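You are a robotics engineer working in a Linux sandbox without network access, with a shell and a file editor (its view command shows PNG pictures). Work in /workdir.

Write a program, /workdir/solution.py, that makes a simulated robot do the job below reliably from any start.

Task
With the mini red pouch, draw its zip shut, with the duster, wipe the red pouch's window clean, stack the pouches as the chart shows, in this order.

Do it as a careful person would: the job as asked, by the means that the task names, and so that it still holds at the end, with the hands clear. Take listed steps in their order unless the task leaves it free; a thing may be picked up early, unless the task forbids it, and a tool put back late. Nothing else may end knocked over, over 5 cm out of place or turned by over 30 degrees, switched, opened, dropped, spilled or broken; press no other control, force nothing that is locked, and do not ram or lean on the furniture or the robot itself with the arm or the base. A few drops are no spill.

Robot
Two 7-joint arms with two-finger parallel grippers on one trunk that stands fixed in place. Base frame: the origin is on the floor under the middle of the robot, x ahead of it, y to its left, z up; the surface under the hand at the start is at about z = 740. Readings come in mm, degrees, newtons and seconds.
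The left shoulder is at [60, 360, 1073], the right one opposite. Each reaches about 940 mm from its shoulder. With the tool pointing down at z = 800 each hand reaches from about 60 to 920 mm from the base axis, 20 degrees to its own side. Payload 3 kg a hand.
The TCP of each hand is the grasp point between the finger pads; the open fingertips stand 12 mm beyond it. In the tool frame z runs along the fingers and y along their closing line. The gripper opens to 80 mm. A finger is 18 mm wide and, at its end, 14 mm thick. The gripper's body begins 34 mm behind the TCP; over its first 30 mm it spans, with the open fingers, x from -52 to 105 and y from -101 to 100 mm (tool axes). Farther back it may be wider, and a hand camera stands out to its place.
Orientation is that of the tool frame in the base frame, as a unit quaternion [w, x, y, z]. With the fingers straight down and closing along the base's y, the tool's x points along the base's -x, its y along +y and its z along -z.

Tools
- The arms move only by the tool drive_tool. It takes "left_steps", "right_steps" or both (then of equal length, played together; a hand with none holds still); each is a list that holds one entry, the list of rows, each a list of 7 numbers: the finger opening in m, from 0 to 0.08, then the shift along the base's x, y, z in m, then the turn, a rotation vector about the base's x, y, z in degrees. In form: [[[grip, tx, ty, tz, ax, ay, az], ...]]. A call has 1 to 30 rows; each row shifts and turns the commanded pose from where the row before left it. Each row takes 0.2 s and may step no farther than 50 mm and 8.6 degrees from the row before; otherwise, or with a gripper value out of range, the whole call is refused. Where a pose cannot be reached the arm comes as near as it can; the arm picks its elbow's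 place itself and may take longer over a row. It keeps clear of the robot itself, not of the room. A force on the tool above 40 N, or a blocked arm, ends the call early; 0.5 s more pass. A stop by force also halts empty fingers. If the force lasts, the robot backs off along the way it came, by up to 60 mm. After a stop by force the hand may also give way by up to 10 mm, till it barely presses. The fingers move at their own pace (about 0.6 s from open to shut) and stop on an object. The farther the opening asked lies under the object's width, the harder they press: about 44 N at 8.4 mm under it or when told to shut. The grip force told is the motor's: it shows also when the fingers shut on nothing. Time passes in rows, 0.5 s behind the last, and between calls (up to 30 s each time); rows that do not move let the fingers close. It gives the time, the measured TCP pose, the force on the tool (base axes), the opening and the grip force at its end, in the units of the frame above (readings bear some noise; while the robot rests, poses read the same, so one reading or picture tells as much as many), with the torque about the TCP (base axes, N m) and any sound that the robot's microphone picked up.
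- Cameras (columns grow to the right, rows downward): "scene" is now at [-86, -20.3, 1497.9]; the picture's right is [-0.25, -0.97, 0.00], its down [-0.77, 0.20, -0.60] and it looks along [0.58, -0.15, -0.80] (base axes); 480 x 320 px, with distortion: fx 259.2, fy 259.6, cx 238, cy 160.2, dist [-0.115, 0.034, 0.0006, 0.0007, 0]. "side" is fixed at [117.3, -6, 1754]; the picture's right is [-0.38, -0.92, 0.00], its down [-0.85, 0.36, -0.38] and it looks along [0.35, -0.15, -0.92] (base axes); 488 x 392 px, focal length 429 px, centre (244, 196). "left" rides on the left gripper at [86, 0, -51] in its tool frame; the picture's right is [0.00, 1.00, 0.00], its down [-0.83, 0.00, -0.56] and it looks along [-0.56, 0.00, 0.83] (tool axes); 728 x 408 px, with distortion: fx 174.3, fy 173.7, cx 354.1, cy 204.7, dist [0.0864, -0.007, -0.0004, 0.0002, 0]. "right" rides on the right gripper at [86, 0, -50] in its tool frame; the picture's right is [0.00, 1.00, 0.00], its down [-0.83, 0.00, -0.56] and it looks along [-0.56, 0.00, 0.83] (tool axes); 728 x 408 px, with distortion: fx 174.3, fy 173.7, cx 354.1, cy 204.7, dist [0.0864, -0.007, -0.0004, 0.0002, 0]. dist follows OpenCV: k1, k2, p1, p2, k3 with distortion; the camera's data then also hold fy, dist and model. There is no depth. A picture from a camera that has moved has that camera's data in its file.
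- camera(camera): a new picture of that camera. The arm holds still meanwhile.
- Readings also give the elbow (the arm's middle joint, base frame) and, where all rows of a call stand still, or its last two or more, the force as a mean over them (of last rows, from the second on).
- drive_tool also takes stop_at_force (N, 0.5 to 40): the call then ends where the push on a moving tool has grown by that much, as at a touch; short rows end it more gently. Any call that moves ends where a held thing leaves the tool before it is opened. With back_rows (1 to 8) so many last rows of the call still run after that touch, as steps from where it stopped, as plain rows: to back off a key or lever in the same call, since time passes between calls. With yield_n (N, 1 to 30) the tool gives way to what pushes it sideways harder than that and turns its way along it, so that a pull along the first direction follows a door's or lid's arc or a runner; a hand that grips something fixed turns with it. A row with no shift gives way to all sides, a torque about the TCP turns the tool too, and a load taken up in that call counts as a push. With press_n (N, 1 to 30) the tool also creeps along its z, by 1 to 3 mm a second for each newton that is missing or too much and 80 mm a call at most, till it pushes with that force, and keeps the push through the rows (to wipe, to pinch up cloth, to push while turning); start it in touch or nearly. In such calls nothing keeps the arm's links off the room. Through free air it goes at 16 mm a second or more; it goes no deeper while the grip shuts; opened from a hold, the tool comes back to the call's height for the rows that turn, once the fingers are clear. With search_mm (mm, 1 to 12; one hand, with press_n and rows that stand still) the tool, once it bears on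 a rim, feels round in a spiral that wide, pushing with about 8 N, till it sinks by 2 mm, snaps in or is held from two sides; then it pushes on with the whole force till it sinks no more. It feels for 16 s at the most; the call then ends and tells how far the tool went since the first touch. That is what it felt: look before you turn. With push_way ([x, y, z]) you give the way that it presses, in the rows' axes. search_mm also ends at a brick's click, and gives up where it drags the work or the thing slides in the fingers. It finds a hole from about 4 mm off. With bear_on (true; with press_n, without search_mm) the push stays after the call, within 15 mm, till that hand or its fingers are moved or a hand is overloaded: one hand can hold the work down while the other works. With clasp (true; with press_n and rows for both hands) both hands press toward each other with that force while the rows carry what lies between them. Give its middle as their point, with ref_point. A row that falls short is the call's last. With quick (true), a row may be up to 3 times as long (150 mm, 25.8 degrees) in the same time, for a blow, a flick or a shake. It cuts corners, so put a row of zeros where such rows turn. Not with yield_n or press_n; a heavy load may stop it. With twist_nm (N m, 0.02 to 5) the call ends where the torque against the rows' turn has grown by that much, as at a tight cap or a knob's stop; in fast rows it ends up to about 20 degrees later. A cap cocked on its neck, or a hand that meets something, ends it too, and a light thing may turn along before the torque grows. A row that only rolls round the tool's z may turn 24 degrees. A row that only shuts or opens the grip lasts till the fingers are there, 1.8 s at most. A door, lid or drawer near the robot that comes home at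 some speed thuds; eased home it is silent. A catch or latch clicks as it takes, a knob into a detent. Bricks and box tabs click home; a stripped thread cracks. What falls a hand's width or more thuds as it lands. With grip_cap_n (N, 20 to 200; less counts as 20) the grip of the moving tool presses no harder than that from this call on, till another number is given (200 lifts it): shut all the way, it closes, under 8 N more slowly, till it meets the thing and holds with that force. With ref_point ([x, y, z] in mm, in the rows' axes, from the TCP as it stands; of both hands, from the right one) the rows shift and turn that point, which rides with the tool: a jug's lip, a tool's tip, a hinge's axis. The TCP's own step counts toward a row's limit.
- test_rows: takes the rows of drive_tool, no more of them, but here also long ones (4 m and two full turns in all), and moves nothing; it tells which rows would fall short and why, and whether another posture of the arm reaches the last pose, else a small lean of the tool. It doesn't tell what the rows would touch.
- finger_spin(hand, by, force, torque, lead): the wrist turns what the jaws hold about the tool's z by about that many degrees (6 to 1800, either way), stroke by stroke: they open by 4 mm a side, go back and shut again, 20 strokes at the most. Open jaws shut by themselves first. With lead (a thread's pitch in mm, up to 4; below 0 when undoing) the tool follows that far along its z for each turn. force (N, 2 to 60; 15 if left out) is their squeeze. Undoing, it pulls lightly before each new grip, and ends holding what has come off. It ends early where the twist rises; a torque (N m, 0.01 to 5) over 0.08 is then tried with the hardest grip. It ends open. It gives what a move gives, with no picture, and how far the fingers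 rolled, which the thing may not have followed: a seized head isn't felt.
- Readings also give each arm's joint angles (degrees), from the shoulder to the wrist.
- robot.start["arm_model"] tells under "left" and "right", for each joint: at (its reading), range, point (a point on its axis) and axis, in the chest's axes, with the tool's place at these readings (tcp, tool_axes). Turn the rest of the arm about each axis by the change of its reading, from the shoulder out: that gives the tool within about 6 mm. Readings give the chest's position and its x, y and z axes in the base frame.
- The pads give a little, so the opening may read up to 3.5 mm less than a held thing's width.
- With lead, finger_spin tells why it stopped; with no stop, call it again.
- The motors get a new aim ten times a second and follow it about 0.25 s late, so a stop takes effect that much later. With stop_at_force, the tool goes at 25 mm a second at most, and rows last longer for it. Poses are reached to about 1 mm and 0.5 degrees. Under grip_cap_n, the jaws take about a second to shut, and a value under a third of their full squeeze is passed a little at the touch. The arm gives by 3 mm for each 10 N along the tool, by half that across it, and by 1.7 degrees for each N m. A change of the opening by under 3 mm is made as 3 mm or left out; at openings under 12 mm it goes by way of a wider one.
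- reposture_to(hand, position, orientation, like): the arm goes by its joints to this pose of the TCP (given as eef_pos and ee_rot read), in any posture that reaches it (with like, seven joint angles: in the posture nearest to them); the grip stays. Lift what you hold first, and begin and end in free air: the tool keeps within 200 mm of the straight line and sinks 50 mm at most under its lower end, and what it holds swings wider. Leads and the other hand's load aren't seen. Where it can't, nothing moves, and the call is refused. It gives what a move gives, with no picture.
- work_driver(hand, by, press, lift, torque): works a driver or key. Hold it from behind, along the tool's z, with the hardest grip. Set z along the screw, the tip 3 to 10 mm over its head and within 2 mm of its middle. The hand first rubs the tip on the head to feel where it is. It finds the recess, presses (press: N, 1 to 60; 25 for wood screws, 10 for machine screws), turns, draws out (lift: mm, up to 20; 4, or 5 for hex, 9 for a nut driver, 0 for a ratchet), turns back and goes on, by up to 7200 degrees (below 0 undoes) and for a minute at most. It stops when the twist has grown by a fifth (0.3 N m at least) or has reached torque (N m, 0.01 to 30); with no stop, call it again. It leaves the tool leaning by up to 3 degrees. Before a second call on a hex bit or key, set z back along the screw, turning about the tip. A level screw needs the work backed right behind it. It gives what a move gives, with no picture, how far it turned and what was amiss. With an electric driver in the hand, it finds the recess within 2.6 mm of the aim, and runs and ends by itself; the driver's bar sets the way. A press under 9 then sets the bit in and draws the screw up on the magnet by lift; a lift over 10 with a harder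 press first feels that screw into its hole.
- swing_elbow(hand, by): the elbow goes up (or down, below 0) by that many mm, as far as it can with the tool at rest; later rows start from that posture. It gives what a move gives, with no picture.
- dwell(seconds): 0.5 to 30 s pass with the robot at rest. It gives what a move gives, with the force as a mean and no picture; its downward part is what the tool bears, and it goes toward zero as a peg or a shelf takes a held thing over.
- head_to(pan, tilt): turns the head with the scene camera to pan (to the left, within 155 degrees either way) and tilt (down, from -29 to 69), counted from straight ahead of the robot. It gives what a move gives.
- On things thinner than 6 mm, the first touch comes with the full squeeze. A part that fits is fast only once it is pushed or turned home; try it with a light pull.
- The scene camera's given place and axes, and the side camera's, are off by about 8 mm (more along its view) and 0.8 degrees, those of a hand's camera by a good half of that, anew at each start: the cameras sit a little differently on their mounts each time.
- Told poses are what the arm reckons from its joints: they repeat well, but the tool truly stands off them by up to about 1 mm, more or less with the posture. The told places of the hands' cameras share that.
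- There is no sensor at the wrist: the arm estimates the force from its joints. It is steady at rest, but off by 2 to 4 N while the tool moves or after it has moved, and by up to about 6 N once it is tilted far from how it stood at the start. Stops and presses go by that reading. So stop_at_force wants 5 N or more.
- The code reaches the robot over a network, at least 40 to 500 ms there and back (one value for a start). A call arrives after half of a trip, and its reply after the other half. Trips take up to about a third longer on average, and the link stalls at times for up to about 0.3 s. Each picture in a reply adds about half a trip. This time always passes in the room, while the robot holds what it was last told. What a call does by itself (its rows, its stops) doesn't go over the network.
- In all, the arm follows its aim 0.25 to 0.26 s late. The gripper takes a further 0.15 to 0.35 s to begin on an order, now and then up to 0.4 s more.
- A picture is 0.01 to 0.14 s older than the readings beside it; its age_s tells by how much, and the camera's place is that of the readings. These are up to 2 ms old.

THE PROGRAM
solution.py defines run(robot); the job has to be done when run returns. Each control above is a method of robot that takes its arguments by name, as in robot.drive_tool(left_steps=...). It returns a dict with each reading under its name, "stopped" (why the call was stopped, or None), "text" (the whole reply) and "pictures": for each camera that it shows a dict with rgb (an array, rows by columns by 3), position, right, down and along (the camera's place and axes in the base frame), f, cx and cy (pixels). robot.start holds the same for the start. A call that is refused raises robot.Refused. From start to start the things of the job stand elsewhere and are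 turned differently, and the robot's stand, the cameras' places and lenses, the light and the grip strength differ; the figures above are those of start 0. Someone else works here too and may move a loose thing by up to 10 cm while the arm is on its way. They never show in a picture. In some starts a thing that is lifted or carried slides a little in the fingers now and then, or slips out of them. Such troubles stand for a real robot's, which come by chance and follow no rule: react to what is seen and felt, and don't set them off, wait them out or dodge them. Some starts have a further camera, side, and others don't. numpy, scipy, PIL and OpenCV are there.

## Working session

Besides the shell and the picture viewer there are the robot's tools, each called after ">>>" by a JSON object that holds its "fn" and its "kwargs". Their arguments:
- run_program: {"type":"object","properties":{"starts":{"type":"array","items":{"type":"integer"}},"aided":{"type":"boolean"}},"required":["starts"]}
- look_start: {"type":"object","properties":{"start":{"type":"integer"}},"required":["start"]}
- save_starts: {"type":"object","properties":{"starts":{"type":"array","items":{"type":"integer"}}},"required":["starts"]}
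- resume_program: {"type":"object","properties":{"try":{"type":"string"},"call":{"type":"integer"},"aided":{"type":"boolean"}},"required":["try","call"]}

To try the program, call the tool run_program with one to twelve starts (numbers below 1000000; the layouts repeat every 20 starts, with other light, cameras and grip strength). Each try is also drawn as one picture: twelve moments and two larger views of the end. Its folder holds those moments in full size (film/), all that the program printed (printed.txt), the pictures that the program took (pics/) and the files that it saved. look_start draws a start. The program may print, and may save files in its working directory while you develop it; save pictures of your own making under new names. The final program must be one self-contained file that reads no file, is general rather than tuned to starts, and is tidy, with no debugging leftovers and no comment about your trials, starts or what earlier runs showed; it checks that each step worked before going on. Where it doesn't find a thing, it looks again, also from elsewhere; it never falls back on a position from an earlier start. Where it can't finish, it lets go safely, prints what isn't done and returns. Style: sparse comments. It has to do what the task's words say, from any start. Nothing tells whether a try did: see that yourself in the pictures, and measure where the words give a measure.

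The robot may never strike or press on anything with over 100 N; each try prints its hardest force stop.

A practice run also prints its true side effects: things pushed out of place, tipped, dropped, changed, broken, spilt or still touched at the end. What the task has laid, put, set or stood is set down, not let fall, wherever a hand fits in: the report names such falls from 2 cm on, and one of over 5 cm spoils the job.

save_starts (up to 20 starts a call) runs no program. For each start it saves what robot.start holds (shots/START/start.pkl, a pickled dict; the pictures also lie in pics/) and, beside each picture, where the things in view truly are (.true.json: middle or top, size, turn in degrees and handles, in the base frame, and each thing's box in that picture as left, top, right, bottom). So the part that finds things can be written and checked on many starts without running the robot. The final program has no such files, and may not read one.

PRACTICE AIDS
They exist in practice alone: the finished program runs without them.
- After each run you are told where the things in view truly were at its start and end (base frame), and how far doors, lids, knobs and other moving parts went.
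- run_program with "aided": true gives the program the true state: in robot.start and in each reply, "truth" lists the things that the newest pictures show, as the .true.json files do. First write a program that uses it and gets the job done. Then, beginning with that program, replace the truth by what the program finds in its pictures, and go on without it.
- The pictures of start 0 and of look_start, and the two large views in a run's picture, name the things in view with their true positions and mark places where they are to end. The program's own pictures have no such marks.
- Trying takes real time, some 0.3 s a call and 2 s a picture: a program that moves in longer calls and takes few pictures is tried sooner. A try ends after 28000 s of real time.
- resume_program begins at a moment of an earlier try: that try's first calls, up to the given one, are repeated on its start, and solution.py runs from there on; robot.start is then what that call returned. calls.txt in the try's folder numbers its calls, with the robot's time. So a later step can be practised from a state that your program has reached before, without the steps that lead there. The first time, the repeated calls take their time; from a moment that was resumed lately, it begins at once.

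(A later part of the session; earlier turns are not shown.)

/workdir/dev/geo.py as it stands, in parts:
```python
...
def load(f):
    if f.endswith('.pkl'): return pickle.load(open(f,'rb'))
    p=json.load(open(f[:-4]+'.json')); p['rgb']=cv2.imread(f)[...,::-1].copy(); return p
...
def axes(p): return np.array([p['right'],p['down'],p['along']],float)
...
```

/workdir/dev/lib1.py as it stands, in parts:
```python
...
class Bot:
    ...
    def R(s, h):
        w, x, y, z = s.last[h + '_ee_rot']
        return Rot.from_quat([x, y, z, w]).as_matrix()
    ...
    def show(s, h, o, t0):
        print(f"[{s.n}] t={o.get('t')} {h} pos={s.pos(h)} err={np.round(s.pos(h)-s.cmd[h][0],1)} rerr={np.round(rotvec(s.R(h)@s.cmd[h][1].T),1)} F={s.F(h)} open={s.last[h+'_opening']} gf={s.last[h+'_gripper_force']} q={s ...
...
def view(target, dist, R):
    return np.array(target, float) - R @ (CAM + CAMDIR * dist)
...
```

View /workdir/tmp/m1.png

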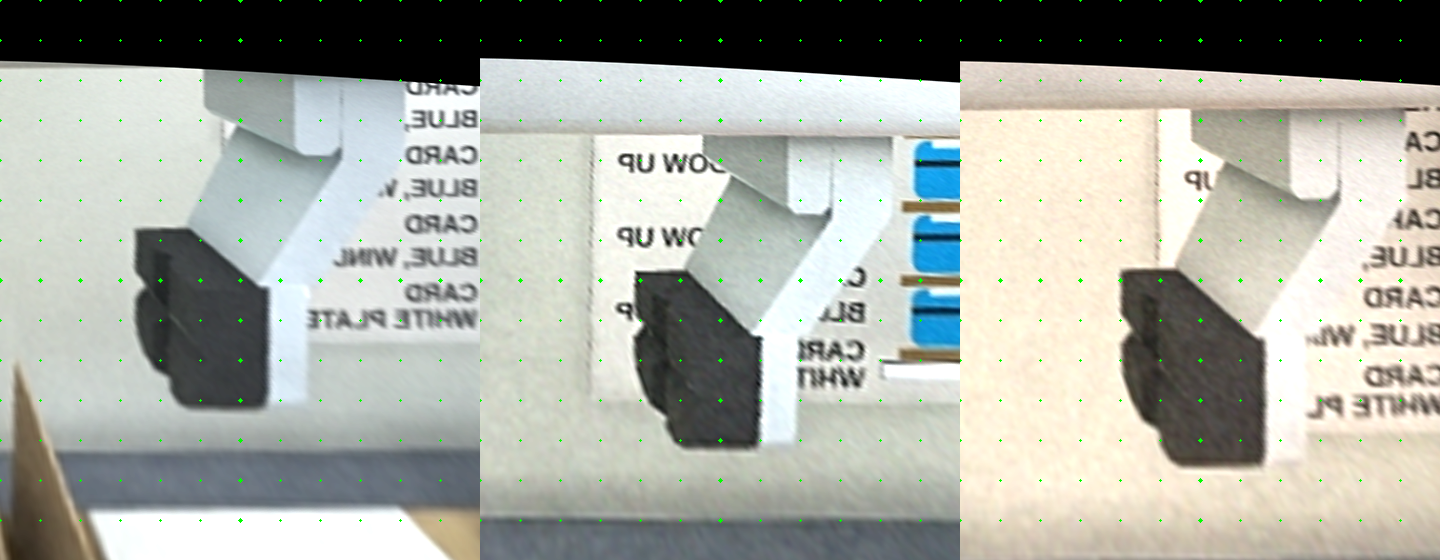

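```bash
cd /workdir && mkdir -p src && cat > src/p1_base.py <<'E'
"""Zip the red pouch shut, wipe its window, and stack cards and pouches on the plate."""
import itertools
from collections import namedtuple

import cv2
import numpy as np
from scipy import ndimage
from scipy.spatial.transform import Rotation

X, Y, Z = np.eye(3)
DOWN = np.diag([-1.0, 1.0, -1.0])
TIP = 12.0


# ---------------------------------------------------------------- geometry

def vec(*values):
    return np.array(values, float)


def norm(v):
    return float(np.linalg.norm(v))


def turn(axis, degrees):
    return Rotation.from_rotvec(np.radians(degrees) * axis).as_matrix()


def rotvec(rot):
    return Rotation.from_matrix(rot).as_rotvec(degrees=True)


def heading(degrees):
    a = np.radians(degrees)
    return np.stack([np.cos(a), np.sin(a), np.zeros_like(a)], -1)


def wrap(angle, about=0.0, period=180.0):
    return about + (angle - about + period / 2) % period - period / 2


def at_height(point, z):
    return vec(point[0], point[1], z)


def tool(yaw, pitch=0.0, roll=0.0):
    """Fingers down; pitch leans the hand to its camera's side, roll along its closing line."""
    return turn(Z, yaw) @ turn(Y, -pitch) @ turn(X, -roll) @ DOWN


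def search(score, start, spans, steps, rounds=4):
    """Coarse-to-fine grid search; score takes one candidate per row."""
    best, steps = np.array(start, float), np.array(steps, float)
    counts = np.ceil(np.array(spans) / steps).astype(int)
    for _ in range(rounds):
        grid = best + np.array(list(itertools.product(*(range(-n, n + 1) for n in counts)))) * steps
        values = np.concatenate([score(grid[i:i + 1000]) for i in range(0, len(grid), 1000)])
        best, steps, counts = grid[values.argmax()], steps / 2, np.minimum(2 * counts, 2)
    return best, float(values.max())


# ---------------------------------------------------------------- pictures

class View:
    def __init__(self, picture, eye, axes):
        self.rgb = np.asarray(picture['rgb'], np.float32)
        self.log = np.log(cv2.GaussianBlur(self.rgb, (0, 0), 0.7) + 8)
        self.eye, self.axes = eye, axes
        self.focal = vec(picture['f'], picture.get('fy', picture['f']))
        self.centre = vec(picture['cx'], picture['cy'])
        self.dist = picture.get('dist', [0.0] * 5)
        self.free = np.ones(self.rgb.shape[:2], np.float32)

    def project(self, points):
        local = (points - self.eye) @ self.axes.T
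        depth = np.maximum(local[..., 2], 1e-3)
        x, y = local[..., 0] / depth, local[..., 1] / depth
        k1, k2, p1, p2, k3 = self.dist
        x, y = np.clip(x, -9, 9), np.clip(y, -9, 9)
        r = np.minimum(x * x + y * y, 7)
        k = 1 + r * (k1 + r * (k2 + r * k3))
        u = x * k + 2 * p1 * x * y + p2 * (r + 2 * x * x)
        v = y * k + 2 * p2 * x * y + p1 * (r + 2 * y * y)
        return np.stack([u, v], -1) * self.focal + self.centre

    @staticmethod
    def sample(image, pixels):
        return cv2.remap(image, pixels.astype(np.float32), None, cv2.INTER_LINEAR)

    def across(self, image, points, way, gap):
        """The image on both sides of a line through the points, and where both sides show."""
        pixels = self.project(points)
        along = self.project(points + way) - pixels
        side = along[..., ::-1] * (gap, -gap) / (np.linalg.norm(along, axis=-1, keepdims=True) + 1e-9)
        seen = self.sample(self.free, pixels + side) * self.sample(self.free, pixels - side) > 0.99
        return self.sample(image, pixels + side), self.sample(image, pixels - side), seen


def polyline(corners, spacing):
    points, ways = [], []
    for a, b in zip(corners, corners[1:]):
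        n = max(2, round(norm(b - a) / spacing))
        points += [a + (b - a) * (i + 0.5) / n for i in range(n)]
        ways += [(b - a) / norm(b - a)] * n
    return np.array(points), np.array(ways)


PAD = [(8.7, 0, 12), (8.7, 9.5, 12), (9.5, 9.5, -3), (-9.5, 9.5, -3), (-9.5, 0, -3), (-9.0, 0, 9)]


def fit_mount(view, opening):
    """How far the camera sits off its told place, from the outline of the black pads (tool axes)."""
    pad = np.array(PAD) + Y * opening / 2
    points, ways = map(np.vstack, zip(polyline(pad, 2), polyline(pad[::-1] * (1, -1, 1), 2)))
    grey = view.log.max(axis=2)

    def score(shifts, gap):
        outside, inside, seen = view.across(grey, points - shifts[:, None], ways, gap)
        return (np.tanh(outside - inside) * seen).mean(axis=1)

    shift, quality = search(lambda s: score(s, 3.0), (0, 0, 0), (12, 12, 12), (2, 1.5, 1.5), 2)
    return search(lambda s: score(s, 0.7), shift, (2, 2, 2), (0.5, 0.5, 0.5), 3)[0], quality
E
cat > tmp/t.py <<'E'
exec(open('src/p1_base.py').read())
import pickle,time,glob
np.set_printoptions(suppress=True,precision=2,linewidth=200)
def toolview(p,s,h):
    w,x,y,z=s[h+'_ee_rot']; R=Rotation.from_quat([x,y,z,w]).as_matrix(); t=np.array(s[h+'_eef_pos'])
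    return View(p,R.T@(p['position']-t),np.array([p['right'],p['down'],p['along']])@R)
E={'left':[],'right':[]}; I=[]
for i in range(20):
    s=pickle.load(open(f'shots/{i}/start.pkl','rb')); o=''
    for h in ('left','right'):
        v=toolview(s['pictures'][h],s,h); t0=time.time()
        sh,q=fit_mount(v,s[h+'_opening']); E[h].append(v.eye+sh); o+=f'{h} {sh} {v.eye+sh} {q:.2f} {time.time()-t0:.1f}s | '
        v.eye=v.eye+sh; im=cv2.resize(v.rgb[...,::-1].astype(np.uint8),None,fx=3,fy=3,interpolation=cv2.INTER_CUBIC)
        c=[]
        for m in (-1,1):
            uv=(v.project((np.array(PAD)+Y*40)*(1,m,1))+.5)*3-.5; cv2.polylines(im,[np.round(uv).astype(np.int32)],False,(0,255,0),1); u,w=uv.mean(0).astype(int); c.append(im[w-80:w+80,u-55:u+55])
        I.append(np.hstack(c))
    print(i,o)
for h in E: print(h,np.mean(E[h],0),np.std(E[h],0))
I+= [I[0]*0]*2
cv2.imwrite('tmp/m1.png',np.vstack([np.hstack(I[i:i+7]) for i in range(0,42,7)]))
for f in sorted(glob.glob('runs/01[12]*/*.pkl')):
    p=pickle.load(open(f,'rb')); s=p['read']; h=min(('left','right'),key=lambda h:norm(np.array(s[h+'_eef_pos'])-p['position']))
    v=toolview(p,s,h); sh,q=fit_mount(v,s[h+'_opening']); print(f,h,s[h+'_opening'],v.eye,v.eye+sh,round(q,2))
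E
python tmp/t.py
```

```text
0 left [0.88 1.25 0.38] [ 88.17   1.55 -50.1 ] 0.71 0.1s | right [ 1.75 -1.75  2.25] [ 86.65  -1.12 -47.35] 0.72 0.1s | 
1 left [-0.62  2.25 -0.38] [ 86.08   2.95 -51.08] 0.74 0.0s | right [ 1.88 -2.5  -8.75] [ 87.47  -2.7  -58.25] 0.79 0.1s | 
2 left [-0.75 -5.25  3.88] [ 84.55  -5.35 -46.72] 0.75 0.1s | right [-3.5   0.25  5.88] [ 83.4    0.15 -43.52] 0.74 0.1s | 
3 left [-2.88  6.88 -2.  ] [ 83.02   5.77 -52.5 ] 0.71 0.1s | right [ 0.5  -3.38  3.38] [ 87.3   -2.7  -46.03] 0.74 0.1s | 
4 left [-4.25 -1.75  2.12] [ 82.05  -0.48 -48.18] 0.74 0.1s | right [1.12 0.38 4.62] [ 86.52  -0.52 -44.88] 0.76 0.0s | 
5 left [ 6.88 -1.5  -6.62] [ 93.27  -2.6  -57.23] 0.75 0.1s | right [ 6.62 -4.38 -4.38] [ 92.83  -3.57 -54.07] 0.81 0.1s | 
6 left [-0.5  -5.5   7.88] [ 84.5   -4.73 -42.66] 0.74 0.0s | right [-4.62  4.38 -2.  ] [ 81.98   3.65 -51.3 ] 0.73 0.0s | 
7 left [ 4.    4.62 -5.38] [ 89.8    3.52 -55.67] 0.74 0.1s | right [-2.75 -4.12  9.  ] [ 84.25  -3.62 -40.47] 0.76 0.1s | 
8 left [-2.88 -1.75 -0.75] [ 83.12  -0.78 -51.35] 0.77 0.1s | right [ 1.88  5.12 -2.62] [ 87.78   4.3  -52.33] 0.76 0.0s | 
9 left [ 6.25  1.25 -5.  ] [ 91.65   1.05 -55.3 ] 0.78 0.1s | right [-0.88 -0.62  6.62] [ 85.93  -0.6  -43.25] 0.75 0.1s | 
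10 left [-3.25 -2.38  0.62] [ 82.05  -1.58 -49.77] 0.81 0.1s | right [ 4.62 -0.25 -3.62] [ 91.12  -0.95 -53.33] 0.77 0.1s | 
11 left [-0.62 -5.    1.25] [ 85.27  -6.4  -49.15] 0.79 0.0s | right [ 3.38 -3.   -5.62] [ 90.27  -2.33 -55.12] 0.68 0.1s | 
12 left [0.12 4.38 4.88] [ 85.62   4.05 -45.8 ] 0.76 0.1s | right [-3.   -1.5   0.12] [ 84.1   -1.2  -49.55] 0.77 0.1s | 
13 left [-5.75  5.    6.38] [ 79.35   4.5  -44.1 ] 0.76 0.1s | right [-1.38  3.    0.  ] [ 85.42   3.27 -50.  ] 0.76 0.1s | 
14 left [ 1.38  0.5  -5.75] [ 86.77   0.2  -55.95] 0.76 0.1s | right [3.75 2.12 3.62] [ 90.65   1.77 -46.27] 0.76 0.1s | 
15 left [ 0.25 -4.38 -0.88] [ 85.95  -3.55 -51.17] 0.78 0.1s | right [ 6.5  -2.75 -2.62] [ 92.6   -3.38 -52.35] 0.76 0.0s | 
16 left [-2.38 -2.62  3.88] [ 84.73  -2.22 -46.53] 0.74 0.1s | right [ 0.   0.5 -9.5] [ 86.2    0.5  -58.73] 0.72 0.0s | 
17 left [ 3.   -1.75  0.5 ] [ 88.6   -2.15 -50.  ] 0.77 0.1s | right [ 3.88  4.   -1.12] [ 90.98   4.   -50.83] 0.78 0.1s | 
18 left [-3.75  3.12  8.5 ] [ 82.85   1.92 -41.9 ] 0.75 0.0s | right [-0.62  1.25 -1.88] [ 85.57   2.35 -51.28] 0.78 0.0s | 
19 left [-5.75  1.5   7.88] [ 80.85   2.47 -42.62] 0.75 0.1s | right [ 4.12  2.38 -5.75] [ 89.53   1.98 -55.15] 0.74 0.0s | 
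left [ 85.41  -0.09 -49.39] [3.47 3.38 4.5 ]
right [ 87.53  -0.04 -50.2 ] [3.04 2.58 4.9 ]
runs/011_start5/k0.pkl right 1.5 [ 85.3    0.65 -49.37] [ 95.55  -3.72 -56.  ] 0.66
runs/011_start5/k0l.pkl left 79.9 [ 85.31  -0.6  -50.32] [ 93.06  -2.73 -57.44] 0.67
runs/011_start5/k1l.pkl left 79.9 [ 85.31  -0.7  -50.32] [ 93.18  -2.7  -57.44] 0.67
runs/011_start5/k2_0.pkl right 79.7 [ 84.71   0.17 -49.63] [ 92.71  -3.33 -54.38] 0.7
runs/011_start5/k2_1.pkl right 79.7 [ 85.58   0.2  -50.34] [ 92.7   -3.42 -54.34] 0.71
runs/011_start5/k2_2.pkl right 79.7 [ 85.85   0.28 -49.12] [ 92.73  -3.1  -54.24] 0.72
runs/011_start5/k3.pkl right 79.7 [ 84.88   0.46 -49.82] [ 92.76  -3.16 -54.45] 0.72
runs/011_start5/k3l.pkl left 79.9 [ 85.43  -0.6  -50.25] [ 93.05  -2.73 -57.37] 0.64
runs/011_start5/k4.pkl right 79.7 [ 84.95   0.01 -50.19] [ 92.83  -3.11 -54.31] 0.66
runs/011_start5/m0.pkl right 1.5 [ 85.62   0.47 -49.54] [ 95.87  -3.65 -55.91] 0.66
runs/011_start5/m0l.pkl left 79.9 [ 85.19  -0.1  -49.97] [ 93.06  -2.73 -57.35] 0.65
runs/011_start5/m1l.pkl left 79.9 [ 85.16  -0.3  -50.07] [ 93.16  -2.67 -57.45] 0.67
runs/011_start5/m2_0.pkl right 79.7 [ 85.39   0.36 -49.7 ] [ 93.01  -3.26 -54.2 ] 0.56
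runs/011_start5/m2_1.pkl right 79.7 [ 85.17   0.59 -49.55] [ 92.92  -3.16 -54.43] 0.52
runs/011_start5/m2_2.pkl right 79.7 [ 85.49   0.6  -49.83] [ 92.74  -3.27 -54.21] 0.69
runs/011_start5/m3.pkl right 79.7 [ 85.32   0.19 -49.75] [ 92.32  -3.31 -54.37] 0.67
runs/011_start5/m3l.pkl left 79.9 [ 85.16  -0.3  -50.07] [ 93.16  -2.67 -57.45] 0.64
runs/011_start5/m4.pkl right 79.7 [ 85.12   0.52 -50.13] [ 92.75  -3.23 -54.38] 0.7
runs/011_start5/p0.pkl right 29.7 [ 84.47   0.83 -48.98] [ 93.85  -3.67 -55.35] 0.71
runs/011_start5/p1.pkl right 3.1 [ 85.13   0.05 -49.52] [ 95.38  -3.7  -59.52] 0.6
runs/011_start5/p2.pkl right 2.9 [ 85.33   0.23 -49.42] [ 95.08  -3.65 -55.42] 0.63
runs/011_start5/p2l.pkl left 79.9 [ 85.28  -0.4  -50.41] [ 93.15  -2.77 -57.16] 0.63
runs/011_start5/p3_0.pkl left 79.9 [ 85.16  -0.2  -50.07] [ 93.04  -2.7  -57.32] 0.64
runs/011_start5/p3_1.pkl left 79.9 [ 85.16  -0.2  -50.07] [ 93.04  -2.7  -57.32] 0.64
runs/011_start5/p3_2.pkl left 79.9 [ 85.09  -0.2  -49.95] [ 93.09  -2.7  -57.32] 0.63
runs/011_start5/p3_3.pkl left 79.9 [ 85.19  -0.3  -49.97] [ 93.19  -2.67 -57.35] 0.64
runs/011_start5/p4.pkl right 30.1 [ 85.26   0.48 -50.24] [ 94.01  -3.52 -55.12] 0.74
runs/012_start5/w0l.pkl left 44.0 [ 85.36  -0.69 -50.03] [ 88.11  -2.69 -59.03] 0.31
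runs/012_start5/w1.pkl right 3.4 [ 85.58  -0.11 -49.55] [ 97.21  -3.86 -58.67] 0.49
runs/012_start5/w1l.pkl left 43.8 [ 85.36  -0.59 -50.03] [ 93.23   8.66 -44.78] 0.31
runs/012_start5/w2_2.pkl right 3.4 [ 85.74   0.3  -49.64] [ 96.74  -3.57 -58.39] 0.45
runs/012_start5/w2_4.pkl right 3.2 [ 85.7   -0.06 -49.73] [ 95.95  -3.94 -59.73] 0.46
runs/012_start5/w2l_2.pkl left 44.0 [ 85.38  -0.66 -49.96] [ 72.38  -5.91 -47.71] 0.29
runs/012_start5/w2l_4.pkl left 44.0 [ 85.34  -0.46 -50.05] [ 84.59   6.67 -37.55] 0.2
runs/012_start5/w3l.pkl left 79.9 [ 86.4   -1.15 -50.75] [ 93.28  -2.4  -57.37] 0.7
runs/012_start5/w4l.pkl left 79.9 [ 85.8    1.23 -50.93] [ 92.05  -2.65 -57.93] 0.5
runs/012_start5/w5.pkl right 3.1 [ 85.91   1.45 -49.98] [ 94.66  -3.42 -55.35] 0.5
runs/012_start5/w6.pkl right 40.2 [ 86.21   0.68 -49.51] [ 93.71  -3.95 -54.89] 0.6
```

View /workdir/tmp/m1.png

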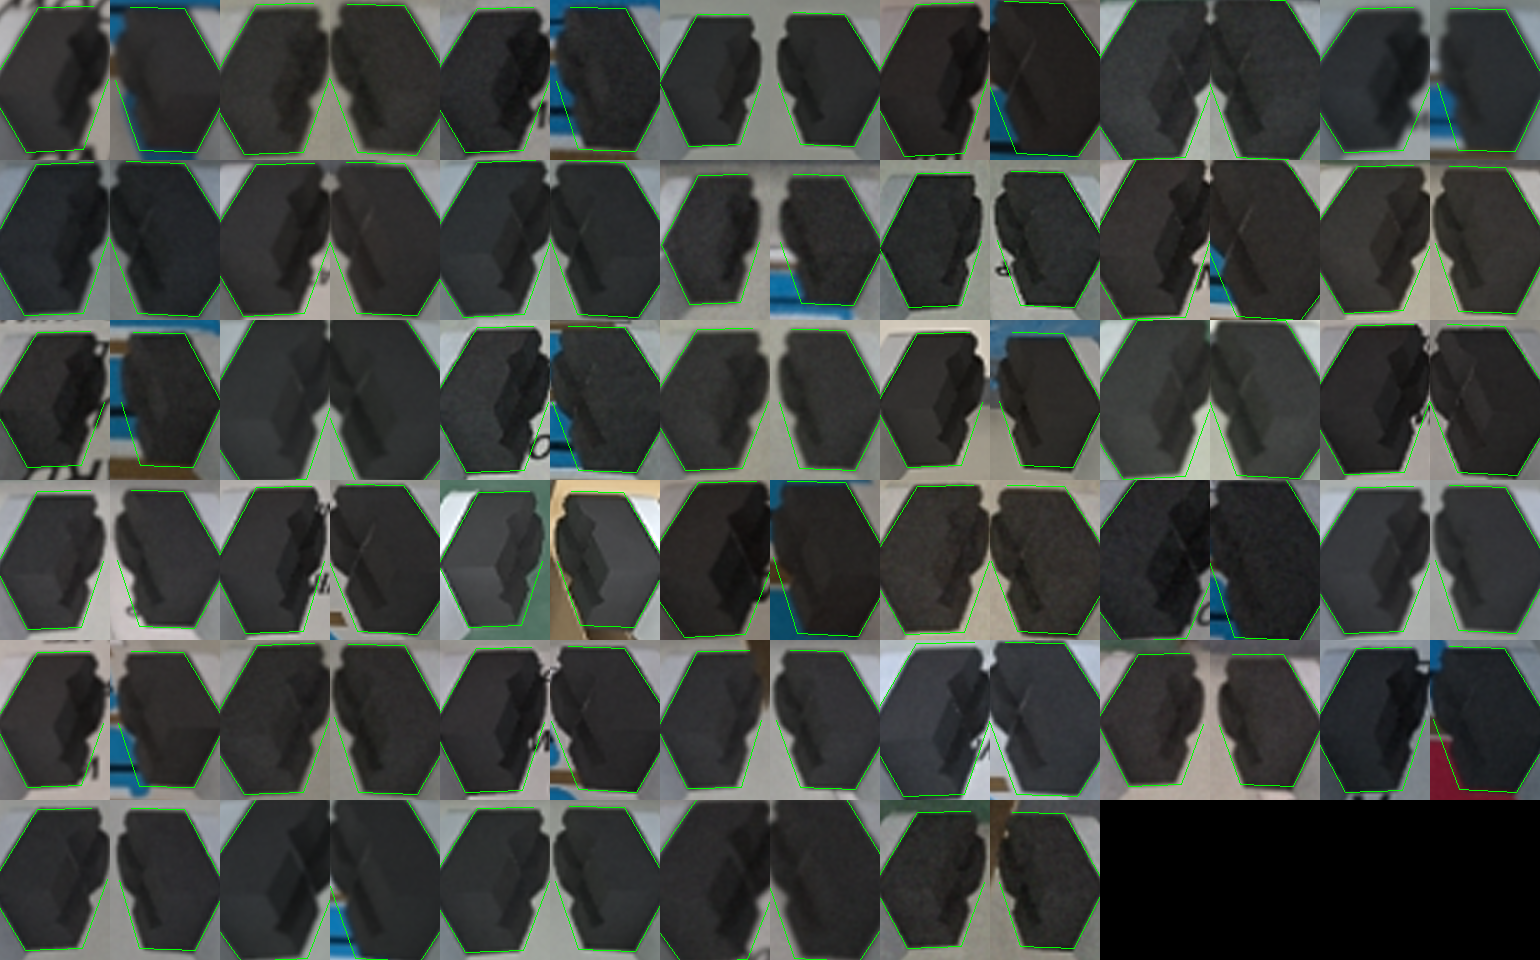

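```bash
cd /workdir && cat > dev/off.py <<'E'
exec(open('/workdir/src/p1_base.py').read())
import pickle,time,glob,json
np.set_printoptions(suppress=True,precision=2,linewidth=200)
def pose(s,h):
    w,x,y,z=s[h+'_ee_rot']; return np.array(s[h+'_eef_pos']),Rotation.from_quat([x,y,z,w]).as_matrix()
def toolview(p,s,h):
    t,R=pose(s,h)
    return View(p,R.T@(p['position']-t),np.array([p['right'],p['down'],p['along']])@R)
def start(i): return pickle.load(open(f'/workdir/shots/{i}/start.pkl','rb'))
def mount(s,h):
    v=toolview(s['pictures'][h],s,h); return v.eye+fit_mount(v,s[h+'_opening'])[0]
def baseview(p,s,h,m):
    t,R=pose(s,h); return View(p,t+R@m,np.array([p['right'],p['down'],p['along']]))
def raster(v,o,a,b,w,h,s,img=None):
    A,B=np.meshgrid(np.arange(w*s)/s-w/2,np.arange(h*s)/s-h/2)
    return v.sample(v.rgb[...,::-1].copy() if img is None else img,v.project(np.array(o,float)+A[...,None]*a+B[...,None]*b))
def mont(I,cols,name='/workdir/tmp/m1.png'):
    I=[np.clip(i if i.ndim==3 else np.dstack([i]*3),0,255).astype(np.uint8) for i in I]
    H=max(i.shape[0] for i in I);W=max(i.shape[1] for i in I)
    I=[cv2.copyMakeBorder(i,0,H-i.shape[0],0,W-i.shape[1],0) for i in I]
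    while len(I)%cols: I.append(I[0]*0)
    cv2.imwrite(name,np.vstack([np.hstack(I[i:i+cols]) for i in range(0,len(I),cols)]))
def things(i):
    T=[]
    for f in glob.glob(f'/workdir/shots/{i}/pics/*.true.json'):
        for t in json.load(open(f))['things']:
            if not any(t['centre']==u['centre'] for u in T): T.append(t)
    return T
E
cat > tmp/t.py <<'E'
exec(open('dev/off.py').read())
I=[]
for i in (3,5,8,9,18,17):
    s=start(i); B=[t for t in things(i) if 'board' in t['name']][0]['centre']
    vs=[baseview(s['pictures'][h],s,h,mount(s,h)) for h in ('left','right')]
    best=[]
    for d in range(200,270,1):
        a,b=[raster(v,(B[0]+d,B[1]+110,850),-Y,-Z,160,110,1) for v in vs]
        a=a-a.mean((0,1));b=b-b.mean((0,1)); best.append(((a*b).sum()/np.sqrt((a*a).sum()*(b*b).sum()),d))
    print(i,B,max(best))
    I+=[raster(v,(B[0]+max(best)[1],B[1],920),-Y,-Z,520,440,0.75) for v in vs]
mont(I,4)
E
python tmp/t.py
```

```text
3 [505.0, -190.0, 755.0] (np.float32(0.8299958), 233)
5 [555.0, -40.0, 755.0] (np.float32(0.1974517), 212)
8 [455.0, -90.0, 755.0] (np.float32(0.65858513), 242)
9 [655.0, -40.0, 755.0] (np.float32(0.4618318), 243)
18 [605.0, -40.0, 755.0] (np.float32(0.2716914), 200)
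17 [505.0, -40.0, 755.0] (np.float32(0.5877276), 234)
```

View /workdir/tmp/m1.png

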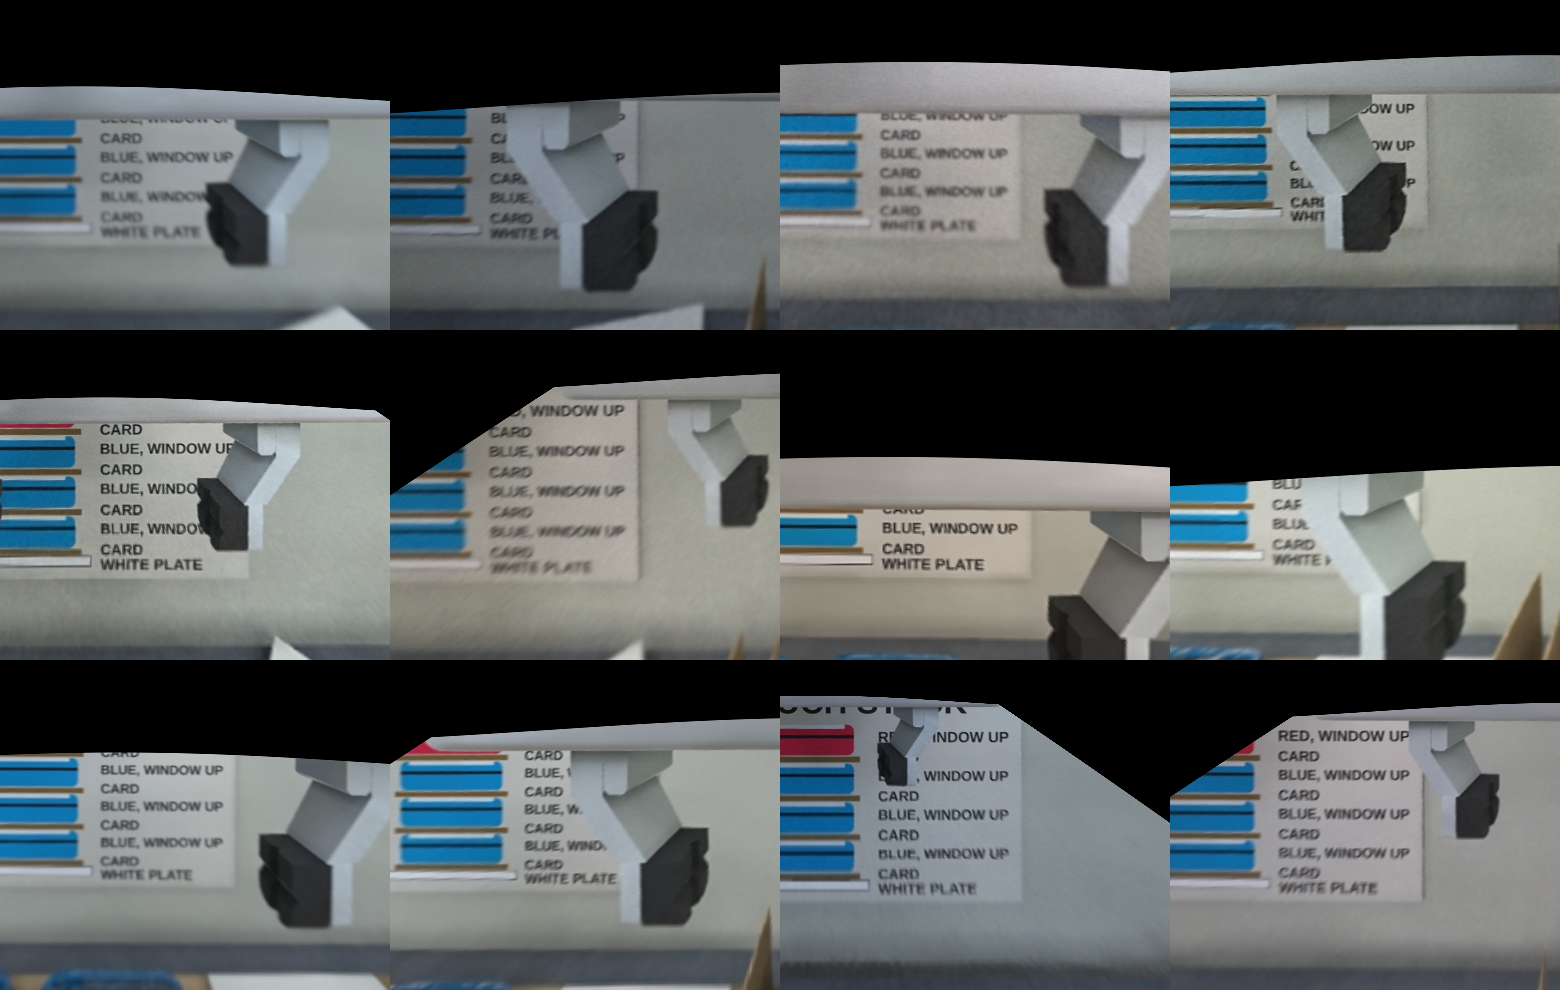

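```bash
cd /workdir && cat > src/p3_arm.py <<'E'


# ---------------------------------------------------------------- arms

class Trouble(Exception):
    pass


Goal = namedtuple('Goal', 'pos angles grip pace', defaults=(None, None, None, 45.0))


def box(xs, ys, zs):
    return np.array(list(itertools.product(xs, ys, zs)), float)


HAND = np.vstack([box((-24, 24), (-102, 102), (-34,)), box((-32, 32), (-104, 104), (-60, -100)),
                  box((-52,), (-25, 25), (-52, -100)), box((108,), (-22, 22), (-38, -85))]
                 + [54 * heading(np.arange(0.0, 360, 45)) - Z * back for back in (160, 295)])


def finger(opening):
    return np.vstack([box((-10, 10), (-1, 15), (13, -4)), box((-11, 11), (14, 27), (-18, -36))]) + Y * opening / 2


class Arm:
    def __init__(self, rig, side):
        self.rig, self.side = rig, side
        self.sign = 1 if side == 'left' else -1
        self.shoulder = vec(60, 360 * self.sign, 1073)
        self.angles, self.grip, self.mount = np.zeros(3), 80.0, None
        self.sync()

    def reading(self, name):
        return np.array(self.rig.state[f'{self.side}_{name}'], float)

    @property
    def opening(self):
        return float(self.reading('opening'))

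    def measured(self):
        return self.reading('eef_pos'), Rotation.from_quat(np.roll(self.reading('ee_rot'), -1)).as_matrix()

    def sync(self):
        self.pos, rot = self.measured()
        yaw, pitch, roll = Rotation.from_matrix(rot @ DOWN).as_euler('ZYX', degrees=True)
        self.angles = vec(wrap(yaw, self.angles[0], 360), -pitch, -roll)

    def error(self):
        pos, rot = self.measured()
        return max(norm(pos - self.pos), 2 * norm(rotvec(rot @ tool(*self.angles).T)))

    def rows(self, goals):
        rows = []
        for goal in goals:
            pos = self.pos if goal.pos is None else goal.pos
            angles = self.angles if goal.angles is None else vec(*goal.angles)
            self.grip = self.grip if goal.grip is None else goal.grip
            n = int(max(norm(pos - self.pos) / goal.pace, norm(angles - self.angles) / 7.5) + 0.999) or 1
            for p, a in zip(np.linspace(self.pos, pos, n + 1)[1:], np.linspace(self.angles, angles, n + 1)[1:]):
                p = p - X * max(0.0, self.rig.past_wall(p, a))
                shift, spin = p - self.pos, rotvec(tool(*a) @ tool(*self.angles).T)
                parts = int(max(norm(shift) / 49, norm(spin) / 8.5)) + 1
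                rows += [np.r_[self.grip / 1000, shift / parts / 1000, spin / parts].tolist()] * parts
                self.pos, self.angles = p, a
        return rows

    def follow(self, goals, **options):
        return self.rig.drive({self: goals}, **options)

    def move(self, pos=None, angles=None, grip=None, pace=45.0, rest=0, **options):
        return self.follow([Goal(pos, angles, grip, pace)] + [Goal()] * rest, **options)

    def route(self, pos, angles, grip=None, over=0.0):
        """Up, across and down."""
        clear = max(self.rig.clear, over)
        goals = [Goal(at_height(self.pos, clear))] if self.pos[2] < clear - 1 else []
        goals.append(Goal(at_height(pos, max(pos[2], clear)), angles, grip))
        return goals + ([Goal(pos)] if pos[2] < clear else [])

    def travel(self, pos, angles, grip=None, over=0.0):
        self.follow(self.route(pos, angles, grip, over))

    def park_route(self):
        return self.route(vec(440, 400 * self.sign, 1050), (0, 0, 0))

    def eye_at(self, eye, angles):
        return eye - tool(*angles) @ self.mount

    def calibrate(self, picture):
        pos, rot = self.measured()
        view = View(picture, (picture['position'] - pos) @ rot, picture_axes(picture) @ rot)
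        shift, quality = fit_mount(view, self.opening)
        self.mount = view.eye + shift
        return quality > 0.55

    def look(self):
        picture = self.rig.picture(self.side)
        pos, rot = self.measured()
        return hand_view(picture, pos, rot, self.mount, self.opening)


def picture_axes(picture):
    return vec(picture['right'], picture['down'], picture['along'])


def hand_view(picture, pos, rot, mount, opening):
    view = View(picture, pos + rot @ mount, picture_axes(picture))
    body = box((-24, 26), np.linspace(-104, 104, 9), (-32, -50))
    for part in (finger(opening), finger(opening) * (1, -1, 1), body):
        hull = cv2.convexHull(view.project(pos + part @ rot.T).astype(np.int32))
        cv2.fillConvexPoly(view.free, hull, 0)
    return view


class Rig:
    def __init__(self, robot):
        self.robot, self.state = robot, dict(robot.start)
        self.wall, self.clear = np.inf, 900.0
        self.left, self.right = Arm(self, 'left'), Arm(self, 'right')

    def call(self, name, **arguments):
        try:
            reply = getattr(self.robot, name)(**arguments)
        except self.robot.Refused as refusal:
            raise Trouble(f'{name} was refused: {refusal}')
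        self.state.update(reply)
        return reply

    def picture(self, camera):
        return self.call('camera', camera=camera)['pictures'][camera]

    def overview(self):
        picture = self.picture('scene')
        return View(picture, vec(*picture['position']), picture_axes(picture))

    def past_wall(self, pos, angles):
        return pos[0] + (HAND @ tool(*angles)[0]).max() + 12 - self.wall

    def drive(self, plans, slack=6.0, **options):
        """Plays the goals of one or both arms; tells whether an expected touch ended them."""
        rows = {arm: arm.rows(goals) for arm, goals in plans.items()}
        count = max(map(len, rows.values()))
        for arm in rows:
            rows[arm] += [[arm.grip / 1000] + [0.0] * 6] * (count - len(rows[arm]))
        for i in range(0, count, 30):
            steps = {f'{arm.side}_steps': [rows[arm][i:i + 30]] for arm in rows}
            stopped = self.call('drive_tool', **steps, **options)['stopped']
            if stopped:
                break
        feels = 'stop_at_force' in options or 'press_n' in options
        error = max(arm.error() for arm in rows)
        if stopped or feels or error > slack:
            for arm in rows:
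                arm.sync()
            if not feels:
                raise Trouble(stopped or f'the arm fell {error:.0f} mm short')
        return bool(stopped)
E
cat > dev/trace.py <<'E'


# ---- development tracing
import pickle as _pk, time as _tm, sys as _sys
np.set_printoptions(suppress=True, precision=1, linewidth=220)
_call = Rig.call
_N = [0]; _T0 = _tm.time(); _SEEN = {}
def _traced(self, name, **a):
    o = _call(self, name, **a); _N[0] += 1
    f = _sys._getframe(1); names = []
    while f and f.f_code.co_name != 'run':
        if f.f_code.co_name not in ('drive', 'follow', 'move', 'picture', 'look', 'attempt', '<lambda>', '<listcomp>', '<genexpr>'): names.append(f.f_code.co_name)
        f = f.f_back
    tag = '.'.join(names[::-1][-3:])
    if name == 'camera':
        c = a['camera']; arm = getattr(self, c, None); tag = getattr(self, 'tag', None) or tag; self.tag = None
        _pk.dump({**o['pictures'][c], 'cam': c, 'mount': arm and arm.mount, 'truth': o.get('truth'), 'read': {k: v for k, v in self.state.items() if k not in ('pictures', 'arm_model')}}, open(f'{_N[0]:03d}_{tag}.pkl', 'wb'))
        print(f'[{_N[0]}] pic {c} {tag}')
    else:
        for arm in (self.left, self.right):
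            if arm.side + '_steps' in a or a.get('hand') == arm.side:
                print(f"[{_N[0]}] t={o.get('t')} r={_tm.time()-_T0:.0f} {tag} {arm.side[0]} {arm.reading('eef_pos')} a={np.round(arm.angles).astype(int)} e={arm.error():.1f} F={arm.reading('contact_force')} o={arm.opening} g={arm.reading('gripper_force')} q={np.round(arm.reading('joint angles')).astype(int)}" + (f" STOP {o['stopped']}" if o.get('stopped') else '') + (f" SND {o['sound']}" if o.get('sound') else ''))
    for t in o.get('truth') or []:
        key = (t['name'], *t['centre'], t.get('yaw'), t.get('tilt'))
        if not any(k[0] == key[0] and max(abs(np.array(k[1:4]) - key[1:4])) < 2 and k[4:] == key[4:] for k in _SEEN):
            _SEEN[key] = 1
            print('        T', t['name'], [int(v) for v in t['centre']], t.get('yaw', ''), t.get('tilt', ''), t.get('top_z', ''), [[int(v) for v in c[:2]] for c in t.get('corners', [])] or '')
    return o
Rig.call = _traced
def truth(rig, name): return [t for t in rig.state.get('truth') or [] if name in t['name']]
E
cat > dev/e11.py <<'E'
def run(robot):
    rig = Rig(robot); L, R = rig.left, rig.right
    for a in (L, R): print(a.calibrate(robot.start['pictures'][a.side]), a.mount)
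    B = vec(*truth(rig, 'board')[0]['centre'][:2], 0); rig.wall = B[0] + 235
    pl = truth(rig, 'plate')[0]; P = vec(*pl['centre'][:2], 757); va = wrap(pl['yaw'] + 90, -10)
    red = B + (-85, 0, 0); du = B + (-85, -230, 0)
    def pic(a, tag): rig.tag = tag; a.look()
    def above(a, p, h, yaw, back, tag, g=80):
        a.travel(a.eye_at(p + Z * h - heading(yaw) * back, (yaw, 0, 0)), (yaw, 0, 0), g); pic(a, tag)
    def safe(f, *a, **k):
        try: f(*a, **k)
        except Trouble as e: print('   TROUBLE', e)
    safe(rig.drive, {L: L.park_route(), R: R.park_route()}); rig.tag = 'head'; rig.overview()
    safe(rig.drive, {L: L.route(red + (60, 150, 1130), (0, 30, 0)), R: R.route(red + (90, -170, 1040), (0, 0, 0))}); pic(L, 'chart0'); pic(R, 'over')
    safe(L.travel, red + (60, 320, 1130), (0, 30, 0)); pic(L, 'chart1')
    safe(above, L, B + (90, 295, 773), 170, -90, 55, 'blue2l')
    safe(L.travel, B + (45, 295, 820), (-90, 0, 0)); safe(L.travel, B + (45, 108, 820), (-90, 0, 0))
    safe(L.follow, L.park_route())
    safe(above, R, red + Z * 785, 170, 0, 40, 'red')
    piv = red + (-34, -76, 773)
    safe(above, R, piv, 150, 55, 25, 'pull0')
    safe(R.move, piv - 13 * heading(55.) + Z * 50, (55, 0, 0)); pic(R, 'pull1')
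    safe(R.move, piv - 13 * heading(90.) + Z * 50, (90, 0, 0))
    safe(L.travel, red + (-5, 33, 825), (-50, 17, 0))
    safe(R.follow, [Goal(red + (25, -89, 823), (90, 0, 0), pace=10), Goal(red + (64, -48, 823), (155, 0, 0), pace=10)])
    safe(L.travel, red + (0, 230, 950), (-90, 0, 0))
    safe(above, R, du + Z * 750, 190, 0, 40, 'duster')
    safe(R.travel, du + Z * 795, (0, 0, 0))
    safe(R.travel, red + (0, -35, 825), (90, 20, 0), 0)
    safe(L.travel, red + (0, 55, 825), (-90, 20, 0))
    safe(R.follow, [Goal(red + (x, y, 825), pace=19) for x, y in [(0, -58), (30, -58), (30, -7), (-30, -7), (-30, -58)]])
    safe(R.follow, R.park_route())
    safe(L.travel, red + Z * 825, (0, 0, 0)); safe(L.move, None, (-180, 0, 0))
    safe(L.follow, L.park_route())
    for k in range(3):
        safe(above, R, P, 230, 0, 70, f'plate{k}')
        pl = truth(rig, 'plate')[0]; P = vec(*pl['centre'][:2], 757 + 2 * k); va = wrap(pl['yaw'] + 90, -10); v = heading(va)
        T = B + (70, -253 - 36 * k, 859)
        safe(above, R, T + Y * 45, 110, 0, 125, f'card{k}a')
        safe(R.travel, T + (0, 0, 35), (0, 0, 0)); pic(R, f'card{k}b')
        T = vec(*max((t['centre'] for t in truth(rig, 'card') if t['tilt'] > 80), key=lambda c: c[1])[:2], 859)
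        safe(R.follow, [Goal(T + Z * 25, grip=14), Goal(), Goal(), Goal(), Goal(), Goal(), Goal(T - Z * 12, pace=12)])
        safe(R.move, grip=0, rest=2)
        safe(R.move, T + Z * 25, pace=15)
        psi = [21, 28, 35][k]; F = P + 50 * v
        safe(R.travel, F + 2 * Z - tool(va + 90, 0, psi)[:, 2] * 98, (va + 90, 0, psi), over=975); pic(R, f'held{k}')
        def at(th, r, roll, w, push=0):
            Lp = F + push * v + r * (Z * np.cos(np.radians(th)) - v * np.sin(np.radians(th)))
            return Goal(Lp - tool(va + 90, 0, roll) @ vec(0, w / 2, 3), (va + 90, 0, roll), pace=8)
        safe(R.move, grip=14, rest=2)
        safe(R.move, F - tool(va + 90, 0, psi)[:, 2] * 105.5, pace=5)
        safe(R.move, grip=80, rest=2)
        for th, roll in ((62, psi), (70, min(psi, 26)), (77, 17), (83, 8)):
            safe(R.follow, [at(th, 110, roll, 80)])
        safe(R.follow, [at(83, 110, 8, 80, -10)])
    safe(above, R, P, 230, 0, 70, 'plate3')
    for n, o in (('blue3', (90, 108)), ('blue1', (-75, 270))):
        safe(above, R, B + (*o, 773), 170, 90, 55, n); safe(R.travel, B + (o[0] - 45, o[1], 820), (90, 0, 0))
    safe(R.follow, R.park_route())
E
python - <<'E'
exec(open('/workdir/src/p1_base.py').read())
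print(tool(90,0,21)); print(tool(90,20,0))
E
cat src/p1_base.py src/p3_arm.py dev/trace.py dev/e11.py > solution.py
```

```text
[[-2.22044605e-16 -9.33580426e-01  3.58367950e-01]
 [-1.00000000e+00  2.07296497e-16 -7.95736698e-17]
 [ 0.00000000e+00 -3.58367950e-01 -9.33580426e-01]]
[[-2.08653677e-16 -1.00000000e+00  7.59437276e-17]
 [-9.39692621e-01  2.22044605e-16  3.42020143e-01]
 [-3.42020143e-01  0.00000000e+00 -9.39692621e-01]]
```

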